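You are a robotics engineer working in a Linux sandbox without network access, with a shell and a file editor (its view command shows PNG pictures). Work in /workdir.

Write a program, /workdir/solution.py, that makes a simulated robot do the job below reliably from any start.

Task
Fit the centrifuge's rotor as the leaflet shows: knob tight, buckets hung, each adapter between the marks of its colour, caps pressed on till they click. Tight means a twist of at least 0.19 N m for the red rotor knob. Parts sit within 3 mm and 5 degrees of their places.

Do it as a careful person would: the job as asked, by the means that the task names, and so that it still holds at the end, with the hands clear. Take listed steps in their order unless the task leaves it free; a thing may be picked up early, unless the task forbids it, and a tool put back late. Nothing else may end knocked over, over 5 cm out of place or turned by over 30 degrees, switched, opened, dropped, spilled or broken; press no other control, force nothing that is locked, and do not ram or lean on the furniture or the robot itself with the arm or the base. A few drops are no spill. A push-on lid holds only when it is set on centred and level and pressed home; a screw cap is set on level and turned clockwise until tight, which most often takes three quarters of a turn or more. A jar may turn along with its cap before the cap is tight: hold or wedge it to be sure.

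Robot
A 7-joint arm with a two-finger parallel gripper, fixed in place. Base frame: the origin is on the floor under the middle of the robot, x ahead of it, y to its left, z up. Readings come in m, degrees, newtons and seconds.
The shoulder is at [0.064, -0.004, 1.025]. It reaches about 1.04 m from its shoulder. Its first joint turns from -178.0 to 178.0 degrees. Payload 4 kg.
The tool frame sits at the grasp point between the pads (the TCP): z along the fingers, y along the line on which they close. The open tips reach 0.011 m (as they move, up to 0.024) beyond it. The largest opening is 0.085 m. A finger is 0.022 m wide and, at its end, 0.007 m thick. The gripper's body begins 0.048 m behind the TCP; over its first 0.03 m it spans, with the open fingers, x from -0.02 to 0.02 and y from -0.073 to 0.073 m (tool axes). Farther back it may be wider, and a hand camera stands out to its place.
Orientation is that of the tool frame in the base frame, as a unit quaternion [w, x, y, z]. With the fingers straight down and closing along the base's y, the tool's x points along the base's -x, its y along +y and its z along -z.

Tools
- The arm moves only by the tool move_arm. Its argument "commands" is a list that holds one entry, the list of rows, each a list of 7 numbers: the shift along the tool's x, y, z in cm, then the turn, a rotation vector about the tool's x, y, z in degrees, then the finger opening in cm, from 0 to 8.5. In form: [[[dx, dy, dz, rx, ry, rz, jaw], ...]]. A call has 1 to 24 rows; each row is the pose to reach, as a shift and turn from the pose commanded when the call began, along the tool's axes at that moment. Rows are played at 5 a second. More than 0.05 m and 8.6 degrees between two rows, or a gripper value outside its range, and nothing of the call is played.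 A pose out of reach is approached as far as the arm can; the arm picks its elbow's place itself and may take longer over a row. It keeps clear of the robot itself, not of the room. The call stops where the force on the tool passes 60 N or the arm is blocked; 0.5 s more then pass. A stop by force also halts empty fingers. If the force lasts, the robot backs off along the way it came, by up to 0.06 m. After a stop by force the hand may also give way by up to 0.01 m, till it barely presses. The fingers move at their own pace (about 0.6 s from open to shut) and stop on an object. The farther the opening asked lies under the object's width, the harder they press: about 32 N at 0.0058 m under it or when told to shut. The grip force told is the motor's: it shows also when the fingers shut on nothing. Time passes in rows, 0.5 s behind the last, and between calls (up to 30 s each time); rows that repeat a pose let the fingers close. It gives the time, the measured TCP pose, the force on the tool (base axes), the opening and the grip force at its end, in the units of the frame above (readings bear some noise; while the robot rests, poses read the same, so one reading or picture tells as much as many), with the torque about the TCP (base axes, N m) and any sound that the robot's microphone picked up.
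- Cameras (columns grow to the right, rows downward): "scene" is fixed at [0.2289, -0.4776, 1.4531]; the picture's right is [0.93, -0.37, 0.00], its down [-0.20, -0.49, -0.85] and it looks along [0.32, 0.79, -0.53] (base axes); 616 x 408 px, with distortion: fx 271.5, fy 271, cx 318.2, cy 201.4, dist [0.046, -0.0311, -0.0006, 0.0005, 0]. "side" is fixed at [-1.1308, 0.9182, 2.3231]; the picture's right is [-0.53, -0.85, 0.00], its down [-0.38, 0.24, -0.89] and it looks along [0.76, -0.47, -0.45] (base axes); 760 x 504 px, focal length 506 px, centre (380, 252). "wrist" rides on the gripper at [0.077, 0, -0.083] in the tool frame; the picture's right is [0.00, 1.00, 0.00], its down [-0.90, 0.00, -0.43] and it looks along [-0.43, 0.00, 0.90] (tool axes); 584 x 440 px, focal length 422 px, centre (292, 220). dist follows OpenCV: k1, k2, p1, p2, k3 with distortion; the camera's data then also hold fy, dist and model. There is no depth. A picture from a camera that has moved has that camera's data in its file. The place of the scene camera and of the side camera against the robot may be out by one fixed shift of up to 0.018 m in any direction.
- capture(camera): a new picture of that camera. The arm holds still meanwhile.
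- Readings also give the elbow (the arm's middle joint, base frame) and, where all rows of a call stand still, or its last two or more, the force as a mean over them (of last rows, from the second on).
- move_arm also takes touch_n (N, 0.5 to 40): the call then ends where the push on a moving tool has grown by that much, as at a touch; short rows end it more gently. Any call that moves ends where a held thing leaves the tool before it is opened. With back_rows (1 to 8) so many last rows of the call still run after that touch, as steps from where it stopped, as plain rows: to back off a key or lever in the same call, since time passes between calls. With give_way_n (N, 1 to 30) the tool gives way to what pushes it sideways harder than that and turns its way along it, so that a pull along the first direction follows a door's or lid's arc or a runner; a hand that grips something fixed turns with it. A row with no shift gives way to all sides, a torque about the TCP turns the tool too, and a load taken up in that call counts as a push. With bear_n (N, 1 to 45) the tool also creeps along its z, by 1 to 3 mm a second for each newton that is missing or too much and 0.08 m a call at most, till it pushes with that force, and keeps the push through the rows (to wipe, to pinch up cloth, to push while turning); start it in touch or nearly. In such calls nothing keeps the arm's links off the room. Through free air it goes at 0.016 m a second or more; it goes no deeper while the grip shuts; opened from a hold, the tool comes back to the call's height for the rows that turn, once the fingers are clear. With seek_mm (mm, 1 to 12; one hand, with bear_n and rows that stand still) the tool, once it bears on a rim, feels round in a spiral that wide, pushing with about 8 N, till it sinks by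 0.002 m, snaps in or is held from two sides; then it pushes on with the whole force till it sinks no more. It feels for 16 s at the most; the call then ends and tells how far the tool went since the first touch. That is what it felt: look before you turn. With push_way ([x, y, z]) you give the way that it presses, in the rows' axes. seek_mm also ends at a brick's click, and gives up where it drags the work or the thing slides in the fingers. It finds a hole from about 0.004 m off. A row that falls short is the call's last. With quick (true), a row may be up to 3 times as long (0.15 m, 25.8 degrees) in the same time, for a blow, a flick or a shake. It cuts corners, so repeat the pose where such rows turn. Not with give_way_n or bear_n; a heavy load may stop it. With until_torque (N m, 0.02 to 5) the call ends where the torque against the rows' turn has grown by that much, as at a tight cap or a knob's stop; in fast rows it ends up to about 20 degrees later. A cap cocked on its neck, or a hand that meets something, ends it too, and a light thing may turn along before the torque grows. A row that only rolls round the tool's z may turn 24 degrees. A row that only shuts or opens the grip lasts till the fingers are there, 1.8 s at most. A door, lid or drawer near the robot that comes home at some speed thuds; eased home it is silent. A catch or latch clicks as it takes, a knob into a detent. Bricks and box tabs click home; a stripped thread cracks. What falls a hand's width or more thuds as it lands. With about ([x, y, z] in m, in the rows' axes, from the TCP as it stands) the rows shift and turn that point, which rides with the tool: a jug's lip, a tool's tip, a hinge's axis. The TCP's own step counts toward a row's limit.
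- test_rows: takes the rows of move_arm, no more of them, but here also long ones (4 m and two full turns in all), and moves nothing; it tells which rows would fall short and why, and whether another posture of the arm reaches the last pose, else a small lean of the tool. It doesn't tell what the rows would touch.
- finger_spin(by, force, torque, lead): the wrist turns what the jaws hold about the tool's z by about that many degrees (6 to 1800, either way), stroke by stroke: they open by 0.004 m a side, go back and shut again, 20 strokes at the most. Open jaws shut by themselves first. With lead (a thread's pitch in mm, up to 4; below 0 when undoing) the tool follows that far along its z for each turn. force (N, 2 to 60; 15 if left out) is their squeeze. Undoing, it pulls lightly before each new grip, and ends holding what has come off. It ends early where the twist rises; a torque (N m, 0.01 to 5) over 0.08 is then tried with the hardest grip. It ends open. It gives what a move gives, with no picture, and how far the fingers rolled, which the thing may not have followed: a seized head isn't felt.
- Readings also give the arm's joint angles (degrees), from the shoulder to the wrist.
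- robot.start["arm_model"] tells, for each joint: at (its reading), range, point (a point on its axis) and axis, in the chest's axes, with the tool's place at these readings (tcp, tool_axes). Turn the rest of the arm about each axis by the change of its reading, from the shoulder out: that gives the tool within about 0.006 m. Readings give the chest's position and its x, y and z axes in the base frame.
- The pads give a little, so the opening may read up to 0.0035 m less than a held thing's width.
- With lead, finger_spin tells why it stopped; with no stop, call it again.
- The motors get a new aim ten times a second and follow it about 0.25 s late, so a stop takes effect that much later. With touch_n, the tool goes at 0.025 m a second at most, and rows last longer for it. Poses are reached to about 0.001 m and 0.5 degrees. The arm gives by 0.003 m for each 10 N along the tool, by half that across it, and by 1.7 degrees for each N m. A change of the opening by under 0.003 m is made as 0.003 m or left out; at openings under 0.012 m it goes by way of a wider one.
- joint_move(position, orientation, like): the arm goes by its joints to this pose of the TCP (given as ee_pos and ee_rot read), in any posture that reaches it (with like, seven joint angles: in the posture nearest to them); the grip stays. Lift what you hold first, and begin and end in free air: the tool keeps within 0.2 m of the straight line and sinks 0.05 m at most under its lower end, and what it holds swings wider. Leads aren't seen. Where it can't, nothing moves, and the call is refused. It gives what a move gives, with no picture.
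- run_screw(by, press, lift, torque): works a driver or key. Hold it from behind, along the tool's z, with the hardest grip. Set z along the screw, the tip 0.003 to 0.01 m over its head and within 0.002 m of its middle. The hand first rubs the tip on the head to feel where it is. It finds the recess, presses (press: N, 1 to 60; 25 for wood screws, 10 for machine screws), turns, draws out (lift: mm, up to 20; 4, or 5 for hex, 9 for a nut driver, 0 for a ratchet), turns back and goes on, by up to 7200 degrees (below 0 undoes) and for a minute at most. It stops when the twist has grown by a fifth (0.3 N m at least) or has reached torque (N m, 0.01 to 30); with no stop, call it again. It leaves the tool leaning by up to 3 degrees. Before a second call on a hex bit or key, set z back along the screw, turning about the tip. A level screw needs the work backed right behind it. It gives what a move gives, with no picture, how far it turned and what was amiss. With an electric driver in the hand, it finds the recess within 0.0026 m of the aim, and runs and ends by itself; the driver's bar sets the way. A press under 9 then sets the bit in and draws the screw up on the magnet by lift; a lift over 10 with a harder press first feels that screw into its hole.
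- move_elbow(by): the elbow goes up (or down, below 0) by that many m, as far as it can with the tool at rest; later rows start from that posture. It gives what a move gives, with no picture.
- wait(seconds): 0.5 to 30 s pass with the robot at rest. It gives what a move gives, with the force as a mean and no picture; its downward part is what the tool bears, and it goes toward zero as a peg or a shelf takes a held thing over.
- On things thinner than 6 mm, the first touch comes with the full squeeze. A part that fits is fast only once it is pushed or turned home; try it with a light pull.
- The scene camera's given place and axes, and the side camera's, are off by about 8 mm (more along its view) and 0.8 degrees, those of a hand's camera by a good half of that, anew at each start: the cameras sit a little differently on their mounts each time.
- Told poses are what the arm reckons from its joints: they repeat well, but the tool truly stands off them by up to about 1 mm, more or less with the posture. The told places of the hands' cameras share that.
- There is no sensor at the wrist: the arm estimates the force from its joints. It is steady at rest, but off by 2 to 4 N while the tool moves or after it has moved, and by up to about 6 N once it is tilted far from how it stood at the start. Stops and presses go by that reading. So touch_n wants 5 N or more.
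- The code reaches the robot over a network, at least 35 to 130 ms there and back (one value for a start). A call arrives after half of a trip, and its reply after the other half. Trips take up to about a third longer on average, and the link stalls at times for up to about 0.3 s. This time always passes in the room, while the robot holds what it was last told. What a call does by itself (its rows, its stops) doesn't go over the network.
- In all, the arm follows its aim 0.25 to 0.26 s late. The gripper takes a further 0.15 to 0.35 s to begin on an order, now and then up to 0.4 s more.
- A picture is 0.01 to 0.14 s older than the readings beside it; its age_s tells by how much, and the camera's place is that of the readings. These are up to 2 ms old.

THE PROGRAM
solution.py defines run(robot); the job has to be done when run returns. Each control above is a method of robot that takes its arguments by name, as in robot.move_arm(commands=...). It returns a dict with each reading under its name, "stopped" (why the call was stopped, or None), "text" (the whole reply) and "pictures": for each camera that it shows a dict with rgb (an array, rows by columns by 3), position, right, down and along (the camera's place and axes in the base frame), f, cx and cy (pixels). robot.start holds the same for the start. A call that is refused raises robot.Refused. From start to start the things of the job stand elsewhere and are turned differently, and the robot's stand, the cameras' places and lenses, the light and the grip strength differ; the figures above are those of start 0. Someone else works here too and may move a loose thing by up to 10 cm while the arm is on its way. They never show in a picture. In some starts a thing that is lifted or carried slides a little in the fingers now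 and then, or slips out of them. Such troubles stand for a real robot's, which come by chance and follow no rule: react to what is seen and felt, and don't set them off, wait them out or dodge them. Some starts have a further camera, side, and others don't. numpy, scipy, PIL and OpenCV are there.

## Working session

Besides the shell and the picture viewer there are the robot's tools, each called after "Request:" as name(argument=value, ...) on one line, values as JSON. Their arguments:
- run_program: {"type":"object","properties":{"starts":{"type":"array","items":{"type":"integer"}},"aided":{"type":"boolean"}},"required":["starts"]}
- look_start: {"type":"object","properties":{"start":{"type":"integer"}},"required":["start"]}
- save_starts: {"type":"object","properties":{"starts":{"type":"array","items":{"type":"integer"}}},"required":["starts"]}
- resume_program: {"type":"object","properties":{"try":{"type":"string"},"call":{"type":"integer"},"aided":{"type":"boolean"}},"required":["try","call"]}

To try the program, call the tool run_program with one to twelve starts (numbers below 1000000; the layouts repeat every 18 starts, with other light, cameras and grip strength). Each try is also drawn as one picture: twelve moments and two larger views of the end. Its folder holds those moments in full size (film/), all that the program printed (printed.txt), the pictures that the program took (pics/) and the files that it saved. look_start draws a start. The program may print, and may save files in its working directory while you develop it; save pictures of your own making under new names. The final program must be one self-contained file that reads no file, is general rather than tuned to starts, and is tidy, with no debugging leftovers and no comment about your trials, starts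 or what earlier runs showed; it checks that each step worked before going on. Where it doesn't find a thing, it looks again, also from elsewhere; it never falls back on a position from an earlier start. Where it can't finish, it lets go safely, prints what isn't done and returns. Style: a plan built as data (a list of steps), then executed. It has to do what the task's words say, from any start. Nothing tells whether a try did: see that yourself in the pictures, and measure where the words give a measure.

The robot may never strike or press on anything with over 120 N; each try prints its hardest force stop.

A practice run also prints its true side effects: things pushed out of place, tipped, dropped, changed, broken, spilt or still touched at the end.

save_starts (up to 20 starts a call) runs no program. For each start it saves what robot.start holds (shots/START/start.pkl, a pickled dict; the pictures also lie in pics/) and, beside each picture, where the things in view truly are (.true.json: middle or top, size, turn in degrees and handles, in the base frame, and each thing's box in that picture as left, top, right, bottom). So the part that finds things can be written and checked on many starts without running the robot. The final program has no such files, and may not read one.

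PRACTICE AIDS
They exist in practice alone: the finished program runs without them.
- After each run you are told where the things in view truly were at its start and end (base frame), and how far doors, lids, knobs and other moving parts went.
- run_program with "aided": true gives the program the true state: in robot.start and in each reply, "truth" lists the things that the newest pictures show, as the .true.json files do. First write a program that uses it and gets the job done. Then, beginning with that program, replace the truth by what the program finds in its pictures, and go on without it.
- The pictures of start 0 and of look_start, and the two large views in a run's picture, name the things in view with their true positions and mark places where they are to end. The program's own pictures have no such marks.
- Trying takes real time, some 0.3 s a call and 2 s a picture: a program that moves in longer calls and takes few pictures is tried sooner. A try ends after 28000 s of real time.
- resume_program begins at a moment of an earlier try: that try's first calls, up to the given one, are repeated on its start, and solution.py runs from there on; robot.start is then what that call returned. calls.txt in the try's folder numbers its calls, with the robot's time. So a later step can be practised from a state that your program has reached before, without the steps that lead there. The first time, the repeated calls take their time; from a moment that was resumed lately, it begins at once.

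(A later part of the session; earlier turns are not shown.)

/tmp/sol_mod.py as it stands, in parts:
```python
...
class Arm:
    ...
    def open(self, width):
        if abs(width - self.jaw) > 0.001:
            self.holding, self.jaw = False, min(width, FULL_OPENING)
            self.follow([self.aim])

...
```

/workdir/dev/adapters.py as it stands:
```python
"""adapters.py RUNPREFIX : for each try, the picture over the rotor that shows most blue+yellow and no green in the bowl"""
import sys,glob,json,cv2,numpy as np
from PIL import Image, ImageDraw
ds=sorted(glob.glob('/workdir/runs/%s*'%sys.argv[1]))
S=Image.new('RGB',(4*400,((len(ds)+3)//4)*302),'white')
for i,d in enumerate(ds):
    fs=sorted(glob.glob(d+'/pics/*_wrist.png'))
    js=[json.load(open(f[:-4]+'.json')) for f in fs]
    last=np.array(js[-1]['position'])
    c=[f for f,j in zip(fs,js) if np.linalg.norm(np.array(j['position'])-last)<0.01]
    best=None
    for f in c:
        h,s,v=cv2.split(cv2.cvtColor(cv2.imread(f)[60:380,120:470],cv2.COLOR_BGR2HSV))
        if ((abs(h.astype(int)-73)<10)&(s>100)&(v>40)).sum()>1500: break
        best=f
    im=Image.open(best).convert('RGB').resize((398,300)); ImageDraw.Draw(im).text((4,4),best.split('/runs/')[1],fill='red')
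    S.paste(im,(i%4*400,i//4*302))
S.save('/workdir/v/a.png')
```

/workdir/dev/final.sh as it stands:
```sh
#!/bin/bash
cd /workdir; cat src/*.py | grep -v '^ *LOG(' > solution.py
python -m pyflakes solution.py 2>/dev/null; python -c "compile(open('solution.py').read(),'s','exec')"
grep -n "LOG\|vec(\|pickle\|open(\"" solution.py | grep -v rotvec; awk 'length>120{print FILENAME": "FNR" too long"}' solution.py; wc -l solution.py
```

Request:
run_program(starts=[0,4,7,11], aided=true)

```text
start 0: the program ran to its end; ended at 1375 s after 704 calls; force stops 0; side effects: none; picture: runs/041_start0/film.png
truly, at the start (base frame, m): rotor middle [0.313, 0.303, 0.755], turned 81.0 degrees; rotor bucket middle [0.55, -0.043, 0.778], turned -59.0 degrees; yellow tube adapter middle [0.486, 0.4, 0.783], turned 22.0 degrees; rotor bucket middle [0.584, -0.119, 0.778], turned -47.0 degrees; blue tube adapter middle [0.531, 0.463, 0.783], turned -49.0 degrees; rotor bucket middle [0.609, 0.023, 0.778], turned -42.0 degrees; yellow tube adapter middle [0.397, 0.509, 0.783], turned -61.0 degrees; rotor bucket middle [0.672, -0.065, 0.778], turned -42.0 degrees; blue tube adapter middle [0.331, 0.541, 0.783], turned -64.0 degrees; red rotor knob middle [0.212, 0.402, 0.75], turned -38.0 degrees; green bucket cap middle [0.736, 0.054, 0.753], turned -47.0 degrees; green bucket cap middle [0.832, 0.0, 0.753], turned 119.0 degrees; green bucket cap middle [0.684, -0.23, 0.753], turned 175.0 degrees; green bucket cap middle [0.72, -0.131, 0.753], turned -109.0 degrees; swing-out centrifuge lid middle [0.672, 0.279, 1.038], turned to 115.0 degrees (shut 0.0, open 115.0)
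truly, at the end (base frame, m): rotor middle [0.525, 0.164, 0.847], turned 128.0 degrees; rotor bucket middle [0.564, 0.114, 0.828], turned -52.0 degrees; yellow tube adapter middle [0.564, 0.114, 0.837], turned -59.0 degrees; rotor bucket middle [0.476, 0.125, 0.828], turned 37.0 degrees; blue tube adapter middle [0.574, 0.202, 0.837], turned 151.0 degrees; rotor bucket middle [0.487, 0.213, 0.828], turned -53.0 degrees; yellow tube adapter middle [0.487, 0.213, 0.837], turned -101.0 degrees; rotor bucket middle [0.574, 0.201, 0.828], turned -142.0 degrees; blue tube adapter middle [0.476, 0.125, 0.837], turned -101.0 degrees; red rotor knob middle [0.524, 0.164, 0.872], turned -78.0 degrees; green bucket cap middle [0.574, 0.201, 0.873], turned -167.0 degrees; green bucket cap middle [0.487, 0.213, 0.873], turned 121.0 degrees; green bucket cap middle [0.476, 0.125, 0.873], turned -148.0 degrees; green bucket cap middle [0.564, 0.114, 0.873], turned -90.0 degrees; swing-out centrifuge lid middle [0.672, 0.279, 1.038], turned to 115.0 degrees (shut 0.0, open 115.0)
truly, parts that move: swing-out centrifuge lid turns from 0 (shut) to 115 (open) degrees: 115 at the start, 115 to 115 on the way, 115 at the end
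The rotor is fitted.
calls 704 cpu 137

start 4: the program ran to its end; ended at 1239 s after 622 calls; force stops 0; side effects: none; picture: runs/041_start4/film.png
truly, at the start (base frame, m): rotor middle [0.168, 0.458, 0.755], turned -38.0 degrees; rotor bucket middle [0.455, 0.141, 0.778], turned 98.0 degrees; yellow tube adapter middle [0.329, 0.595, 0.783], turned -71.0 degrees; rotor bucket middle [0.552, 0.07, 0.778], turned 49.0 degrees; blue tube adapter middle [0.23, 0.586, 0.783], turned -43.0 degrees; rotor bucket middle [0.538, 0.194, 0.778], turned -59.0 degrees; yellow tube adapter middle [0.178, 0.632, 0.783], turned -5.0 degrees; rotor bucket middle [0.602, 0.13, 0.778], turned -46.0 degrees; blue tube adapter middle [0.083, 0.606, 0.783], turned -160.0 degrees; red rotor knob middle [0.038, 0.519, 0.75], turned -66.0 degrees; green bucket cap middle [0.612, 0.283, 0.753], turned -37.0 degrees; green bucket cap middle [0.692, 0.195, 0.753], turned -51.0 degrees; green bucket cap middle [0.589, -0.022, 0.753], turned -43.0 degrees; green bucket cap middle [0.724, 0.105, 0.753], turned -34.0 degrees; swing-out centrifuge lid middle [0.513, 0.486, 1.038], turned to 115.0 degrees (shut 0.0, open 115.0)
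truly, at the end (base frame, m): rotor middle [0.391, 0.343, 0.847], turned -39.0 degrees; rotor bucket middle [0.353, 0.295, 0.828], turned -129.0 degrees; rotor bucket middle [0.43, 0.392, 0.828], turned -129.0 degrees; rotor bucket middle [0.344, 0.382, 0.828], turned 140.0 degrees; rotor bucket middle [0.44, 0.304, 0.828], turned -40.0 degrees; red rotor knob middle [0.391, 0.343, 0.872], turned -115.0 degrees; green bucket cap middle [0.344, 0.382, 0.873], turned 56.0 degrees; green bucket cap middle [0.44, 0.304, 0.873], turned -34.0 degrees; green bucket cap middle [0.353, 0.295, 0.873], turned -2.0 degrees; green bucket cap middle [0.43, 0.392, 0.873], turned -154.0 degrees; swing-out centrifuge lid middle [0.513, 0.486, 1.038], turned to 115.0 degrees (shut 0.0, open 115.0)
truly, parts that move: swing-out centrifuge lid turns from 0 (shut) to 115 (open) degrees: 115 at the start, 115 to 115 on the way, 115 at the end
The rotor is fitted.
calls 622 cpu 141

start 7: the program ran to its end; ended at 1381 s after 704 calls; force stops 0; side effects: none; picture: runs/041_start7/film.png
truly, at the start (base frame, m): rotor middle [0.233, 0.425, 0.755], turned -64.0 degrees; rotor bucket middle [0.473, 0.008, 0.778], turned -50.0 degrees; yellow tube adapter middle [0.377, 0.497, 0.783], turned -77.0 degrees; rotor bucket middle [0.53, -0.035, 0.778], turned -50.0 degrees; blue tube adapter middle [0.339, 0.571, 0.783], turned -72.0 degrees; rotor bucket middle [0.535, 0.075, 0.778], turned -69.0 degrees; yellow tube adapter middle [0.281, 0.63, 0.783], turned -138.0 degrees; rotor bucket middle [0.622, 0.04, 0.778], turned -64.0 degrees; blue tube adapter middle [0.15, 0.595, 0.783], turned -69.0 degrees; red rotor knob middle [0.06, 0.508, 0.75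], turned -52.0 degrees; green bucket cap middle [0.685, 0.24, 0.753], turned -66.0 degrees; green bucket cap middle [0.586, 0.186, 0.753], turned -62.0 degrees; green bucket cap middle [0.592, -0.094, 0.753], turned 154.0 degrees; green bucket cap middle [0.716, -0.054, 0.753], turned -39.0 degrees; swing-out centrifuge lid middle [0.583, 0.392, 1.038], turned to 115.0 degrees (shut 0.0, open 115.0)
truly, at the end (base frame, m): rotor middle [0.438, 0.272, 0.847], turned -50.0 degrees; rotor bucket middle [0.487, 0.31, 0.828], turned -142.0 degrees; rotor bucket middle [0.391, 0.232, 0.828], turned 41.0 degrees; rotor bucket middle [0.477, 0.223, 0.828], turned -50.0 degrees; rotor bucket middle [0.399, 0.319, 0.828], turned -51.0 degrees; red rotor knob middle [0.438, 0.272, 0.872], turned -110.0 degrees; green bucket cap middle [0.477, 0.223, 0.873], turned -47.0 degrees; green bucket cap middle [0.391, 0.232, 0.873], turned -2.0 degrees; green bucket cap middle [0.399, 0.319, 0.873], turned -126.0 degrees; green bucket cap middle [0.487, 0.31, 0.873], turned -159.0 degrees; swing-out centrifuge lid middle [0.583, 0.392, 1.038], turned to 115.0 degrees (shut 0.0, open 115.0)
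truly, parts that move: swing-out centrifuge lid turns from 0 (shut) to 115 (open) degrees: 115 at the start, 115 to 115 on the way, 115 at the end
The rotor is fitted.
calls 704 cpu 156

start 11: the program ran to its end; ended at 1167 s after 612 calls; force stops 0; side effects: none; picture: runs/041_start11/film.png
truly, at the start (base frame, m): rotor middle [0.203, 0.458, 0.755], turned -35.0 degrees; rotor bucket middle [0.476, 0.175, 0.778], turned -57.0 degrees; rotor bucket middle [0.562, 0.138, 0.778], turned -47.0 degrees; blue tube adapter middle [0.264, 0.577, 0.783], turned -3.0 degrees; rotor bucket middle [0.531, 0.249, 0.778], turned -20.0 degrees; yellow tube adapter middle [0.171, 0.678, 0.783], turned -39.0 degrees; rotor bucket middle [0.632, 0.226, 0.778], turned -43.0 degrees; blue tube adapter middle [0.119, 0.639, 0.783], turned -15.0 degrees; red rotor knob middle [0.06, 0.515, 0.75], turned 82.0 degrees; green bucket cap middle [0.701, 0.413, 0.753], turned -33.0 degrees; green bucket cap middle [0.747, 0.317, 0.753], turned -113.0 degrees; green bucket cap middle [0.663, 0.018, 0.753], turned -48.0 degrees; green bucket cap middle [0.714, 0.183, 0.753], turned -24.0 degrees
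truly, at the end (base frame, m): rotor middle [0.437, 0.387, 0.847], turned -39.0 degrees; rotor bucket middle [0.477, 0.434, 0.828], turned -130.0 degrees; rotor bucket middle [0.39, 0.426, 0.828], turned -40.0 degrees; rotor bucket middle [0.397, 0.341, 0.828], turned 51.0 degrees; rotor bucket middle [0.485, 0.348, 0.828], turned -39.0 degrees; red rotor knob middle [0.437, 0.388, 0.872], turned 28.0 degrees; green bucket cap middle [0.39, 0.426, 0.873], turned -32.0 degrees; green bucket cap middle [0.485, 0.348, 0.873], turned -114.0 degrees; green bucket cap middle [0.397, 0.341, 0.873], turned -9.0 degrees; green bucket cap middle [0.477, 0.434, 0.873], turned -144.0 degrees; swing-out centrifuge lid middle [0.555, 0.533, 1.038], turned to 115.0 degrees (shut 0.0, open 115.0)
truly, parts that move: swing-out centrifuge lid turns from 0 (shut) to 115 (open) degrees: 115 at the start, 10.6 to 115 on the way, 115 at the end
The rotor is fitted.
calls 612 cpu 105
```

```bash
cd /workdir && for d in runs/041_*; do echo "== $d"; grep "PRINT\|in place?" $d/log.txt | sed 's/between the [a-z]* marks//; s/PRINT//; s/  */ /g; s/\(0\.[0-9][0-9]\)[0-9]*/\1/g; s/the [a-z ]* has slid to the finger tips/slid/; s/in place? [0-9A-Za-z]* //' | awk '!/^ 0\.[0-3]/' | tr '\n' ';'; echo; done; cp -r src dev/src_v9; bash dev/final.sh; md5sum solution.py
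```

```text
== runs/041_start0
 SHALLOW; set the knob on the stud: slid; set the knob on the stud: DROP; 1.0; The knob resists with about 0.44 N m.; SHALLOW; hang bucket 1: slid; hang bucket 2: DROP; 0.78; SHALLOW; put blue adapter 1 : slid; put blue adapter 2 : DROP; 0.99; SHALLOW; put yellow adapter 1 : slid; SHALLOW; put yellow adapter 2 : slid; set cap 2 on: DROP; 0.89; set cap 3 on: DROP; 0.96; The rotor is fitted.;
== runs/041_start11
 The knob resists with about 0.47 N m.; hang bucket 2: DROP; 0.84; SHALLOW; hang bucket 3: slid; put yellow adapter 1 : DROP; 1.0; SHALLOW; set cap 4 on: DROP; 0.76; The rotor is fitted.;
== runs/041_start4
 set the rotor on the spindle: DROP; 0.88; set the knob on the stud: DROP; 1.0; The knob resists with about 0.42 N m.; SHALLOW; hang bucket 1: slid; hang bucket 2: DROP; 0.62; hang bucket 3: DROP; 0.79; SHALLOW; put blue adapter 1 : slid; The rotor is fitted.;
== runs/041_start7
 set the rotor on the spindle: DROP; 0.87; set the knob on the stud: DROP; 1.0; The knob resists with about 0.58 N m.; hang bucket 1: DROP; 0.76; hang bucket 4: the bucket is no longer seen where it was; SHALLOW; put blue adapter 1 : slid; put blue adapter 2 : DROP; 0.99; set cap 2 on: DROP; 0.87; set cap 3 on: DROP; 0.95; set cap 4 on: DROP; 0.75; The rotor is fitted.;
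1943 solution.py
9fbe6ddd1754db11be441b77978d4944  solution.py
```

Request:
run_program(starts=[150,151,152,153,154,155,156,157,158,159,160,161])

```text
start 150: the program ran to its end; ended at 924 s after 473 calls; force stops 0; side effects: none; picture: runs/042_start150/film.png
truly, at the start (base frame, m): rotor middle [0.287, 0.455, 0.755], turned -24.0 degrees; rotor bucket middle [0.555, 0.106, 0.778], turned -35.0 degrees; yellow tube adapter middle [0.402, 0.539, 0.783], turned -46.0 degrees; rotor bucket middle [0.608, 0.053, 0.778], turned -45.0 degrees; blue tube adapter middle [0.356, 0.573, 0.783], turned -39.0 degrees; rotor bucket middle [0.614, 0.225, 0.778], turned -170.0 degrees; yellow tube adapter middle [0.231, 0.68, 0.783], turned 107.0 degrees; rotor bucket middle [0.671, 0.12, 0.778], turned -55.0 degrees; blue tube adapter middle [0.199, 0.607, 0.783], turned -116.0 degrees; red rotor knob middle [0.133, 0.505, 0.75], turned -52.0 degrees; green bucket cap middle [0.758, 0.327, 0.753], turned -73.0 degrees; green bucket cap middle [0.808, 0.182, 0.753], turned -73.0 degrees; green bucket cap middle [0.734, -0.009, 0.753], turned 136.0 degrees; green bucket cap middle [0.775, 0.08, 0.753], turned 66.0 degrees; swing-out centrifuge lid middle [0.627, 0.483, 1.038], turned to 115.0 degrees (shut 0.0, open 115.0)
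truly, at the end (base frame, m): rotor middle [0.498, 0.347, 0.847], turned -43.0 degrees; rotor bucket middle [0.457, 0.301, 0.828], turned 48.0 degrees; rotor bucket middle [0.54, 0.392, 0.828], turned -132.0 degrees; rotor bucket middle [0.545, 0.305, 0.828], turned -44.0 degrees; rotor bucket middle [0.453, 0.389, 0.828], turned -41.0 degrees; red rotor knob middle [0.499, 0.346, 0.872], turned -83.0 degrees; green bucket cap middle [0.457, 0.301, 0.873], turned 107.0 degrees; green bucket cap middle [0.545, 0.305, 0.873], turned -73.0 degrees; green bucket cap middle [0.453, 0.389, 0.873], turned 177.0 degrees; green bucket cap middle [0.54, 0.392, 0.873], turned -53.0 degrees; swing-out centrifuge lid middle [0.627, 0.483, 1.038], turned to 115.0 degrees (shut 0.0, open 115.0)
truly, parts that move: swing-out centrifuge lid turns from 0 (shut) to 115 (open) degrees: 115 at the start, 115 to 115 on the way, 115 at the end
set the knob on the stud: the knob is no longer seen where it was
The knob resists with about 0.58 N m.
The rotor is fitted.

start 151: the program ran to its end; ended at 1446 s after 721 calls; force stops 0; side effects: none; picture: runs/042_start151/film.png
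truly, at the start (base frame, m): rotor middle [0.233, 0.425, 0.755], turned -64.0 degrees; rotor bucket middle [0.473, 0.008, 0.778], turned -50.0 degrees; yellow tube adapter middle [0.377, 0.497, 0.783], turned -77.0 degrees; rotor bucket middle [0.53, -0.035, 0.778], turned -50.0 degrees; blue tube adapter middle [0.339, 0.571, 0.783], turned -72.0 degrees; rotor bucket middle [0.535, 0.075, 0.778], turned -69.0 degrees; yellow tube adapter middle [0.281, 0.63, 0.783], turned -138.0 degrees; rotor bucket middle [0.622, 0.04, 0.778], turned -64.0 degrees; blue tube adapter middle [0.15, 0.595, 0.783], turned -69.0 degrees; red rotor knob middle [0.06, 0.508, 0.75], turned -52.0 degrees; green bucket cap middle [0.685, 0.24, 0.753], turned -66.0 degrees; green bucket cap middle [0.586, 0.186, 0.753], turned -62.0 degrees; green bucket cap middle [0.592, -0.094, 0.753], turned 154.0 degrees; green bucket cap middle [0.716, -0.054, 0.753], turned -39.0 degrees; swing-out centrifuge lid middle [0.583, 0.392, 1.038], turned to 115.0 degrees (shut 0.0, open 115.0)
truly, at the end (base frame, m): rotor middle [0.439, 0.272, 0.847], turned -51.0 degrees; rotor bucket middle [0.39, 0.234, 0.828], turned 40.0 degrees; rotor bucket middle [0.486, 0.313, 0.828], turned -142.0 degrees; rotor bucket middle [0.478, 0.224, 0.828], turned -50.0 degrees; rotor bucket middle [0.399, 0.32, 0.828], turned -49.0 degrees; red rotor knob middle [0.438, 0.272, 0.872], turned -107.0 degrees; green bucket cap middle [0.478, 0.224, 0.873], turned -46.0 degrees; green bucket cap middle [0.39, 0.234, 0.873], turned 166.0 degrees; green bucket cap middle [0.399, 0.32, 0.873], turned -126.0 degrees; green bucket cap middle [0.486, 0.313, 0.873], turned -159.0 degrees; swing-out centrifuge lid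 middle [0.583, 0.392, 1.038], turned to 115.0 degrees (shut 0.0, open 115.0)
truly, parts that move: swing-out centrifuge lid turns from 0 (shut) to 115 (open) degrees: 115 at the start, 115 to 115 on the way, 115 at the end
The knob resists with about 0.47 N m.
hang bucket 1: the part slipped out of the fingers
hang bucket 3: the bucket has slid to the finger tips
hang bucket 4: the bucket is no longer seen where it was
hang bucket 4: the part slipped out of the fingers
hang bucket 4: the bucket has shifted in the fingers
hang bucket 4: the part slipped out of the fingers
hang bucket 4: the bucket has shifted in the fingers
set cap 4 on: the part slipped out of the fingers
The rotor is fitted.

start 152: the program ran to its end; ended at 1047 s after 564 calls; force stops 0; side effects: none; picture: runs/042_start152/film.png
truly, at the start (base frame, m): rotor middle [0.205, 0.504, 0.755], turned -47.0 degrees; rotor bucket middle [0.476, 0.16, 0.778], turned -53.0 degrees; rotor bucket middle [0.565, 0.076, 0.778], turned -46.0 degrees; rotor bucket middle [0.538, 0.217, 0.778], turned -39.0 degrees; yellow tube adapter middle [0.248, 0.729, 0.783], turned -57.0 degrees; rotor bucket middle [0.604, 0.152, 0.778], turned -43.0 degrees; blue tube adapter middle [0.125, 0.614, 0.783], turned 151.0 degrees; red rotor knob middle [0.023, 0.532, 0.75], turned -38.0 degrees; green bucket cap middle [0.623, 0.252, 0.753], turned -51.0 degrees; green bucket cap middle [0.7, 0.358, 0.753], turned 26.0 degrees; green bucket cap middle [0.626, -0.011, 0.753], turned -59.0 degrees; green bucket cap middle [0.72, 0.212, 0.753], turned -25.0 degrees; swing-out centrifuge lid middle [0.561, 0.49, 1.038], turned to 115.0 degrees (shut 0.0, open 115.0)
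truly, at the end (base frame, m): rotor middle [0.429, 0.356, 0.847], turned -45.0 degrees; rotor bucket middle [0.474, 0.4, 0.828], turned -134.0 degrees; rotor bucket middle [0.386, 0.312, 0.828], turned 46.0 degrees; rotor bucket middle [0.474, 0.312, 0.828], turned 135.0 degrees; rotor bucket middle [0.385, 0.4, 0.828], turned -44.0 degrees; red rotor knob middle [0.429, 0.357, 0.872], turned -102.0 degrees; green bucket cap middle [0.474, 0.312, 0.873], turned 8.0 degrees; green bucket cap middle [0.385, 0.4, 0.873], turned 166.0 degrees; green bucket cap middle [0.386, 0.312, 0.873], turned -19.0 degrees; green bucket cap middle [0.474, 0.4, 0.873], turned 148.0 degrees; swing-out centrifuge lid middle [0.561, 0.49, 1.038], turned to 115.0 degrees (shut 0.0, open 115.0)
truly, parts that move: swing-out centrifuge lid turns from 0 (shut) to 115 (open) degrees: 115 at the start, 115 to 115 on the way, 115 at the end
The knob resists with about 0.54 N m.
put yellow adapter 2 between the yellow marks: the part slipped out of the fingers
put yellow adapter 2 between the yellow marks: there is no free way to a pose
The rotor is fitted.

start 153: the program ran to its end; ended at 923 s after 485 calls; force stops 0; side effects: none; picture: runs/042_start153/film.png
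truly, at the start (base frame, m): rotor middle [0.242, 0.416, 0.755], turned -70.0 degrees; rotor bucket middle [0.461, 0.051, 0.778], turned -7.0 degrees; yellow tube adapter middle [0.397, 0.498, 0.783], turned -61.0 degrees; rotor bucket middle [0.539, -0.026, 0.778], turned -50.0 degrees; blue tube adapter middle [0.368, 0.571, 0.783], turned -149.0 degrees; rotor bucket middle [0.56, 0.128, 0.778], turned -27.0 degrees; yellow tube adapter middle [0.247, 0.643, 0.783], turned -59.0 degrees; rotor bucket middle [0.629, 0.043, 0.778], turned -57.0 degrees; blue tube adapter middle [0.192, 0.615, 0.783], turned -41.0 degrees; red rotor knob middle [0.13, 0.537, 0.75], turned -20.0 degrees; green bucket cap middle [0.698, 0.246, 0.753], turned -45.0 degrees; green bucket cap middle [0.724, 0.083, 0.753], turned -46.0 degrees; green bucket cap middle [0.59, -0.11, 0.753], turned -36.0 degrees; green bucket cap middle [0.708, -0.064, 0.753], turned 20.0 degrees
truly, at the end (base frame, m): rotor middle [0.452, 0.276, 0.847], turned -52.0 degrees; rotor bucket middle [0.502, 0.312, 0.828], turned -143.0 degrees; rotor bucket middle [0.403, 0.237, 0.828], turned 38.0 degrees; rotor bucket middle [0.414, 0.324, 0.828], turned 129.0 degrees; rotor bucket middle [0.489, 0.225, 0.828], turned -53.0 degrees; red rotor knob middle [0.452, 0.275, 0.872], turned -60.0 degrees; green bucket cap middle [0.414, 0.324, 0.873], turned 56.0 degrees; green bucket cap middle [0.502, 0.312, 0.873], turned 133.0 degrees; green bucket cap middle [0.403, 0.237, 0.873], turned 3.0 degrees; green bucket cap middle [0.489, 0.225, 0.873], turned 59.0 degrees; swing-out centrifuge lid middle [0.598, 0.392, 1.038], turned to 115.0 degrees (shut 0.0, open 115.0)
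truly, parts that move: swing-out centrifuge lid turns from 0 (shut) to 115 (open) degrees: 115 at the start, 115 to 115 on the way, 115 at the end
set the knob on the stud: the knob is no longer seen where it was
The knob resists with about 0.55 N m.
The rotor is fitted.

start 154: the program ran to its end; ended at 939 s after 471 calls; force stops 0; side effects: none; picture: runs/042_start154/film.png
truly, at the start (base frame, m): rotor middle [0.291, 0.34, 0.755], turned -48.0 degrees; rotor bucket middle [0.556, 0.021, 0.778], turned -49.0 degrees; yellow tube adapter middle [0.432, 0.477, 0.783], turned -56.0 degrees; rotor bucket middle [0.593, -0.046, 0.778], turned -64.0 degrees; blue tube adapter middle [0.373, 0.509, 0.783], turned -27.0 degrees; rotor bucket middle [0.602, 0.102, 0.778], turned -44.0 degrees; yellow tube adapter middle [0.45, 0.554, 0.783], turned -61.0 degrees; rotor bucket middle [0.656, 0.051, 0.778], turned -59.0 degrees; blue tube adapter middle [0.235, 0.485, 0.783], turned -36.0 degrees; red rotor knob middle [0.138, 0.486, 0.75], turned -44.0 degrees; green bucket cap middle [0.759, 0.268, 0.753], turned 37.0 degrees; green bucket cap middle [0.773, 0.111, 0.753], turned -70.0 degrees; green bucket cap middle [0.679, -0.087, 0.753], turned -65.0 degrees; green bucket cap middle [0.822, 0.024, 0.753], turned -65.0 degrees
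truly, at the end (base frame, m): rotor middle [0.497, 0.241, 0.847], turned -48.0 degrees; rotor bucket middle [0.542, 0.283, 0.828], turned -138.0 degrees; yellow tube adapter middle [0.539, 0.195, 0.837], turned -76.0 degrees; rotor bucket middle [0.45, 0.199, 0.828], turned 42.0 degrees; blue tube adapter middle [0.542, 0.283, 0.837], turned -167.0 degrees; rotor bucket middle [0.539, 0.195, 0.828], turned -48.0 degrees; yellow tube adapter middle [0.456, 0.288, 0.837], turned -81.0 degrees; rotor bucket middle [0.456, 0.287, 0.828], turned -47.0 degrees; blue tube adapter middle [0.451, 0.2, 0.837], turned -77.0 degrees; red rotor knob middle [0.496, 0.241, 0.872], turned -83.0 degrees; green bucket cap middle [0.45, 0.199, 0.873], turned -144.0 degrees; green bucket cap middle [0.539, 0.195, 0.873], turned -48.0 degrees; green bucket cap middle [0.456, 0.287, 0.873], turned -45.0 degrees; green bucket cap middle [0.542, 0.283, 0.873], turned -24.0 degrees; swing-out centrifuge lid middle [0.636, 0.367, 1.038], turned to 115.0 degrees (shut 0.0, open 115.0)
truly, parts that move: swing-out centrifuge lid turns from 0 (shut) to 115 (open) degrees: 115 at the start, 115 to 115 on the way, 115 at the end
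The knob resists with about 0.58 N m.
set cap 1 on: the part slipped out of the fingers
The rotor is fitted.

start 155: the program ran to its end; ended at 1098 s after 580 calls; force stops 0; side effects: none; picture: runs/042_start155/film.png
truly, at the start (base frame, m): rotor middle [0.203, 0.458, 0.755], turned -35.0 degrees; rotor bucket middle [0.476, 0.175, 0.778], turned -57.0 degrees; rotor bucket middle [0.562, 0.138, 0.778], turned -47.0 degrees; blue tube adapter middle [0.264, 0.577, 0.783], turned -3.0 degrees; rotor bucket middle [0.531, 0.249, 0.778], turned -20.0 degrees; yellow tube adapter middle [0.171, 0.678, 0.783], turned -39.0 degrees; rotor bucket middle [0.632, 0.226, 0.778], turned -43.0 degrees; blue tube adapter middle [0.119, 0.639, 0.783], turned -15.0 degrees; red rotor knob middle [0.06, 0.515, 0.75], turned 82.0 degrees; green bucket cap middle [0.701, 0.413, 0.753], turned -33.0 degrees; green bucket cap middle [0.747, 0.317, 0.753], turned -113.0 degrees; green bucket cap middle [0.663, 0.018, 0.753], turned -48.0 degrees; green bucket cap middle [0.714, 0.183, 0.753], turned -24.0 degrees; swing-out centrifuge lid middle [0.555, 0.533, 1.038], turned to 115.0 degrees (shut 0.0, open 115.0)
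truly, at the end (base frame, m): rotor middle [0.438, 0.388, 0.847], turned -40.0 degrees; rotor bucket middle [0.399, 0.339, 0.828], turned 50.0 degrees; rotor bucket middle [0.485, 0.35, 0.828], turned -40.0 degrees; rotor bucket middle [0.478, 0.435, 0.828], turned -131.0 degrees; rotor bucket middle [0.391, 0.428, 0.828], turned -39.0 degrees; red rotor knob middle [0.437, 0.388, 0.872], turned 33.0 degrees; green bucket cap middle [0.391, 0.428, 0.873], turned -33.0 degrees; green bucket cap middle [0.485, 0.35, 0.873], turned -113.0 degrees; green bucket cap middle [0.399, 0.339, 0.873], turned -8.0 degrees; green bucket cap middle [0.478, 0.435, 0.873], turned 70.0 degrees; swing-out centrifuge lid middle [0.555, 0.533, 1.038], turned to 115.0 degrees (shut 0.0, open 115.0)
truly, parts that move: swing-out centrifuge lid turns from 0 (shut) to 115 (open) degrees: 115 at the start, 10.7 to 115 on the way, 115 at the end
The knob resists with about 0.46 N m.
put yellow adapter 2 between the yellow marks: the part slipped out of the fingers
The rotor is fitted.

start 156: the program ran to its end; ended at 897 s after 473 calls; force stops 0; side effects: none; picture: runs/042_start156/film.png
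truly, at the start (base frame, m): rotor middle [0.287, 0.429, 0.755], turned -30.0 degrees; rotor bucket middle [0.567, 0.101, 0.778], turned -26.0 degrees; yellow tube adapter middle [0.421, 0.589, 0.783], turned -17.0 degrees; rotor bucket middle [0.673, 0.052, 0.778], turned -28.0 degrees; blue tube adapter middle [0.359, 0.557, 0.783], turned -149.0 degrees; rotor bucket middle [0.644, 0.183, 0.778], turned -33.0 degrees; yellow tube adapter middle [0.368, 0.641, 0.783], turned -29.0 degrees; rotor bucket middle [0.726, 0.127, 0.778], turned -10.0 degrees; blue tube adapter middle [0.259, 0.617, 0.783], turned 57.0 degrees; red rotor knob middle [0.113, 0.505, 0.75], turned -21.0 degrees; green bucket cap middle [0.771, 0.37, 0.753], turned -23.0 degrees; green bucket cap middle [0.712, 0.235, 0.753], turned -42.0 degrees; green bucket cap middle [0.73, -0.042, 0.753], turned -60.0 degrees; green bucket cap middle [0.804, 0.189, 0.753], turned -33.0 degrees; swing-out centrifuge lid middle [0.647, 0.474, 1.038], turned to 115.0 degrees (shut 0.0, open 115.0)
truly, at the end (base frame, m): rotor middle [0.525, 0.33, 0.847], turned -40.0 degrees; rotor bucket middle [0.484, 0.284, 0.828], turned 50.0 degrees; rotor bucket middle [0.478, 0.369, 0.828], turned -39.0 degrees; rotor bucket middle [0.573, 0.289, 0.828], turned -40.0 degrees; rotor bucket middle [0.565, 0.377, 0.828], turned -130.0 degrees; red rotor knob middle [0.525, 0.331, 0.872], turned -73.0 degrees; green bucket cap middle [0.484, 0.284, 0.873], turned 178.0 degrees; green bucket cap middle [0.565, 0.377, 0.873], turned -102.0 degrees; green bucket cap middle [0.478, 0.369, 0.873], turned -40.0 degrees; green bucket cap middle [0.573, 0.289, 0.873], turned -13.0 degrees; swing-out centrifuge lid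 middle [0.647, 0.474, 1.038], turned to 115.0 degrees (shut 0.0, open 115.0)
truly, parts that move: swing-out centrifuge lid turns from 0 (shut) to 115 (open) degrees: 115 at the start, 115 to 115 on the way, 115 at the end
The knob resists with about 0.67 N m.
The rotor is fitted.

start 157: the program ran to its end; ended at 895 s after 463 calls; force stops 0; side effects: none; picture: runs/042_start157/film.png
truly, at the start (base frame, m): rotor middle [0.31, 0.435, 0.755], turned -50.0 degrees; rotor bucket middle [0.503, 0.092, 0.778], turned -51.0 degrees; yellow tube adapter middle [0.429, 0.521, 0.783], turned -47.0 degrees; rotor bucket middle [0.569, -0.012, 0.778], turned -37.0 degrees; blue tube adapter middle [0.369, 0.551, 0.783], turned 168.0 degrees; rotor bucket middle [0.576, 0.157, 0.778], turned -21.0 degrees; yellow tube adapter middle [0.296, 0.678, 0.783], turned -48.0 degrees; rotor bucket middle [0.64, 0.064, 0.778], turned -28.0 degrees; blue tube adapter middle [0.197, 0.554, 0.783], turned 80.0 degrees; red rotor knob middle [0.111, 0.496, 0.75], turned -14.0 degrees; green bucket cap middle [0.728, 0.218, 0.753], turned 166.0 degrees; green bucket cap middle [0.763, 0.09, 0.753], turned -46.0 degrees; green bucket cap middle [0.63, -0.067, 0.753], turned -34.0 degrees; green bucket cap middle [0.834, 0.046, 0.753], turned -28.0 degrees
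truly, at the end (base frame, m): rotor middle [0.491, 0.307, 0.847], turned -48.0 degrees; rotor bucket middle [0.445, 0.267, 0.828], turned 42.0 degrees; rotor bucket middle [0.451, 0.354, 0.828], turned -49.0 degrees; rotor bucket middle [0.533, 0.262, 0.828], turned 132.0 degrees; rotor bucket middle [0.538, 0.348, 0.828], turned -139.0 degrees; red rotor knob middle [0.491, 0.307, 0.872], turned -52.0 degrees; green bucket cap middle [0.538, 0.348, 0.873], turned 26.0 degrees; green bucket cap middle [0.533, 0.262, 0.873], turned -46.0 degrees; green bucket cap middle [0.445, 0.267, 0.873], turned 6.0 degrees; green bucket cap middle [0.451, 0.354, 0.873], turned -8.0 degrees; swing-out centrifuge lid middle [0.633, 0.43, 1.038], turned to 115.0 degrees (shut 0.0, open 115.0)
truly, parts that move: swing-out centrifuge lid turns from 0 (shut) to 115 (open) degrees: 115 at the start, 115 to 115 on the way, 115 at the end
The knob resists with about 0.57 N m.
The rotor is fitted.

start 158: the program ran to its end; ended at 930 s after 472 calls; force stops 0; side effects: none; picture: runs/042_start158/film.png
truly, at the start (base frame, m): rotor middle [0.27, 0.321, 0.755], turned 2.0 degrees; rotor bucket middle [0.542, -0.016, 0.778], turned -56.0 degrees; yellow tube adapter middle [0.455, 0.443, 0.783], turned -46.0 degrees; rotor bucket middle [0.61, -0.06, 0.778], turned -31.0 degrees; blue tube adapter middle [0.395, 0.418, 0.783], turned -180.0 degrees; rotor bucket middle [0.63, 0.06, 0.778], turned -40.0 degrees; yellow tube adapter middle [0.27, 0.523, 0.783], turned -42.0 degrees; rotor bucket middle [0.696, -0.005, 0.778], turned -58.0 degrees; blue tube adapter middle [0.335, 0.464, 0.783], turned -45.0 degrees; red rotor knob middle [0.224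, 0.485, 0.75], turned -74.0 degrees; green bucket cap middle [0.741, 0.262, 0.753], turned -34.0 degrees; green bucket cap middle [0.777, 0.056, 0.753], turned -13.0 degrees; green bucket cap middle [0.699, -0.151, 0.753], turned -69.0 degrees; green bucket cap middle [0.83, -0.052, 0.753], turned -61.0 degrees; swing-out centrifuge lid middle [0.639, 0.348, 1.038], turned to 115.0 degrees (shut 0.0, open 115.0); leaflet middle [0.539, 0.648, 0.873], turned -60.0 degrees
truly, at the end (base frame, m): rotor middle [0.505, 0.217, 0.847], turned -46.0 degrees; rotor bucket middle [0.46, 0.175, 0.828], turned 45.0 degrees; rotor bucket middle [0.549, 0.173, 0.828], turned -45.0 degrees; rotor bucket middle [0.55, 0.261, 0.828], turned -136.0 degrees; rotor bucket middle [0.463, 0.262, 0.828], turned -44.0 degrees; red rotor knob middle [0.505, 0.217, 0.872], turned -109.0 degrees; green bucket cap middle [0.46, 0.175, 0.873], turned 126.0 degrees; green bucket cap middle [0.55, 0.261, 0.873], turned -133.0 degrees; green bucket cap middle [0.463, 0.262, 0.873], turned -49.0 degrees; green bucket cap middle [0.549, 0.173, 0.873], turned -41.0 degrees; swing-out centrifuge lid middle [0.639, 0.348, 1.038], turned to 115.0 degrees (shut 0.0, open 115.0)
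truly, parts that move: swing-out centrifuge lid turns from 0 (shut) to 115 (open) degrees: 115 at the start, 115 to 115 on the way, 115 at the end
The knob resists with about 0.54 N m.
The rotor is fitted.

start 159: the program ran to its end; ended at 898 s after 463 calls; force stops 0; side effects: none; picture: runs/042_start159/film.png
truly, at the start (base frame, m): rotor middle [0.207, 0.467, 0.755], turned -51.0 degrees; rotor bucket middle [0.515, 0.118, 0.778], turned -44.0 degrees; yellow tube adapter middle [0.351, 0.535, 0.783], turned -48.0 degrees; rotor bucket middle [0.55, 0.028, 0.778], turned -41.0 degrees; blue tube adapter middle [0.303, 0.59, 0.783], turned -66.0 degrees; rotor bucket middle [0.57, 0.187, 0.778], turned -33.0 degrees; yellow tube adapter middle [0.264, 0.699, 0.783], turned -18.0 degrees; rotor bucket middle [0.637, 0.112, 0.778], turned -42.0 degrees; blue tube adapter middle [0.134, 0.621, 0.783], turned -64.0 degrees; red rotor knob middle [0.044, 0.53, 0.75], turned -61.0 degrees; green bucket cap middle [0.716, 0.189, 0.753], turned -14.0 degrees; green bucket cap middle [0.66, -0.024, 0.753], turned 175.0 degrees; green bucket cap middle [0.723, 0.068, 0.753], turned -13.0 degrees; swing-out centrifuge lid middle [0.554, 0.479, 1.038], turned to 115.0 degrees (shut 0.0, open 115.0)
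truly, at the end (base frame, m): rotor middle [0.426, 0.343, 0.847], turned -43.0 degrees; rotor bucket middle [0.471, 0.299, 0.828], turned -44.0 degrees; rotor bucket middle [0.385, 0.297, 0.828], turned 46.0 degrees; rotor bucket middle [0.468, 0.388, 0.828], turned -133.0 degrees; rotor bucket middle [0.381, 0.386, 0.828], turned -42.0 degrees; red rotor knob middle [0.426, 0.343, 0.872], turned -114.0 degrees; green bucket cap middle [0.381, 0.386, 0.873], turned 82.0 degrees; green bucket cap middle [0.468, 0.388, 0.873], turned 166.0 degrees; green bucket cap middle [0.385, 0.297, 0.873], turned -146.0 degrees; green bucket cap middle [0.471, 0.299, 0.873], turned 27.0 degrees; swing-out centrifuge lid middle [0.554, 0.479, 1.038], turned to 115.0 degrees (shut 0.0, open 115.0)
truly, parts that move: swing-out centrifuge lid turns from 0 (shut) to 115 (open) degrees: 115 at the start, 115 to 115 on the way, 115 at the end
The knob resists with about 0.52 N m.
The rotor is fitted.

start 160: the program ran to its end; ended at 863 s after 454 calls; force stops 0; side effects: none; picture: runs/042_start160/film.png
truly, at the start (base frame, m): rotor middle [0.353, 0.356, 0.755], turned -143.0 degrees; rotor bucket middle [0.576, -0.024, 0.778], turned -54.0 degrees; yellow tube adapter middle [0.522, 0.497, 0.783], turned 33.0 degrees; rotor bucket middle [0.659, -0.058, 0.778], turned -43.0 degrees; blue tube adapter middle [0.453, 0.547, 0.783], turned -31.0 degrees; rotor bucket middle [0.643, 0.039, 0.778], turned -58.0 degrees; yellow tube adapter middle [0.348, 0.591, 0.783], turned 85.0 degrees; rotor bucket middle [0.754, 0.004, 0.778], turned -51.0 degrees; blue tube adapter middle [0.284, 0.464, 0.783], turned -35.0 degrees; red rotor knob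 middle [0.2, 0.506, 0.75], turned -17.0 degrees; green bucket cap middle [0.783, 0.153, 0.753], turned -34.0 degrees; green bucket cap middle [0.887, 0.129, 0.753], turned -84.0 degrees; green bucket cap middle [0.7, -0.122, 0.753], turned -54.0 degrees; green bucket cap middle [0.873, -0.043, 0.753], turned 2.0 degrees
truly, at the end (base frame, m): rotor middle [0.554, 0.238, 0.847], turned 131.0 degrees; rotor bucket middle [0.508, 0.198, 0.828], turned 41.0 degrees; rotor bucket middle [0.595, 0.192, 0.828], turned -51.0 degrees; rotor bucket middle [0.601, 0.279, 0.828], turned -140.0 degrees; rotor bucket middle [0.514, 0.285, 0.828], turned -49.0 degrees; red rotor knob middle [0.554, 0.238, 0.872], turned -96.0 degrees; green bucket cap middle [0.508, 0.198, 0.873], turned -73.0 degrees; green bucket cap middle [0.601, 0.279, 0.873], turned -64.0 degrees; green bucket cap middle [0.514, 0.285, 0.873], turned -3.0 degrees; green bucket cap middle [0.595, 0.192, 0.873], turned 2.0 degrees; swing-out centrifuge lid middle [0.696, 0.36, 1.038], turned to 115.0 degrees (shut 0.0, open 115.0)
truly, parts that move: swing-out centrifuge lid turns from 0 (shut) to 115 (open) degrees: 115 at the start, 115 to 115 on the way, 115 at the end
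The knob resists with about 0.42 N m.
The rotor is fitted.

start 161: the program ran to its end; ended at 950 s after 484 calls; force stops 0; side effects: none; picture: runs/042_start161/film.png
truly, at the start (base frame, m): rotor middle [0.293, 0.304, 0.755], turned -20.0 degrees; rotor bucket middle [0.574, 0.001, 0.778], turned -29.0 degrees; yellow tube adapter middle [0.438, 0.431, 0.783], turned 169.0 degrees; rotor bucket middle [0.645, -0.076, 0.778], turned -38.0 degrees; blue tube adapter middle [0.371, 0.459, 0.783], turned -36.0 degrees; rotor bucket middle [0.646, 0.067, 0.778], turned -46.0 degrees; yellow tube adapter middle [0.323, 0.508, 0.783], turned -44.0 degrees; rotor bucket middle [0.691, 0.009, 0.778], turned -35.0 degrees; blue tube adapter middle [0.231, 0.499, 0.783], turned -144.0 degrees; red rotor knob middle [0.153, 0.389, 0.75], turned 85.0 degrees; green bucket cap middle [0.741, 0.245, 0.753], turned -10.0 degrees; green bucket cap middle [0.777, 0.078, 0.753], turned -131.0 degrees; green bucket cap middle [0.741, -0.163, 0.753], turned -39.0 degrees; green bucket cap middle [0.793, -0.048, 0.753], turned 153.0 degrees; swing-out centrifuge lid middle [0.645, 0.344, 1.038], turned to 115.0 degrees (shut 0.0, open 115.0)
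truly, at the end (base frame, m): rotor middle [0.516, 0.209, 0.847], turned -44.0 degrees; rotor bucket middle [0.475, 0.164, 0.828], turned 46.0 degrees; rotor bucket middle [0.562, 0.166, 0.828], turned -44.0 degrees; rotor bucket middle [0.561, 0.253, 0.828], turned -134.0 degrees; rotor bucket middle [0.472, 0.251, 0.828], turned -44.0 degrees; red rotor knob middle [0.516, 0.209, 0.872], turned 31.0 degrees; green bucket cap middle [0.475, 0.164, 0.873], turned 151.0 degrees; green bucket cap middle [0.561, 0.253, 0.873], turned 109.0 degrees; green bucket cap middle [0.562, 0.166, 0.873], turned -18.0 degrees; green bucket cap middle [0.472, 0.251, 0.873], turned 171.0 degrees; swing-out centrifuge lid middle [0.645, 0.344, 1.038], turned to 115.0 degrees (shut 0.0, open 115.0)
truly, parts that move: swing-out centrifuge lid turns from 0 (shut) to 115 (open) degrees: 115 at the start, 115 to 115 on the way, 115 at the end
The knob resists with about 0.48 N m.
The rotor is fitted.
```

```bash
cd /workdir && python dev/adapters.py 042 && python - <<'E'
from PIL import Image, ImageDraw
import glob
ds=sorted(glob.glob('/workdir/runs/042_*')); S=Image.new('RGB',(4*426,3*320))
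for i,d in enumerate(ds):
    im=Image.open(d+'/film.png').convert('RGB').crop((694,600,1226,1000)).resize((426,320)); ImageDraw.Draw(im).text((3,305),d[-8:],fill='red'); S.paste(im,(i%4*426,i//4*320))
S.save('/workdir/v/b.png')
E
```

```text
(no output)
```

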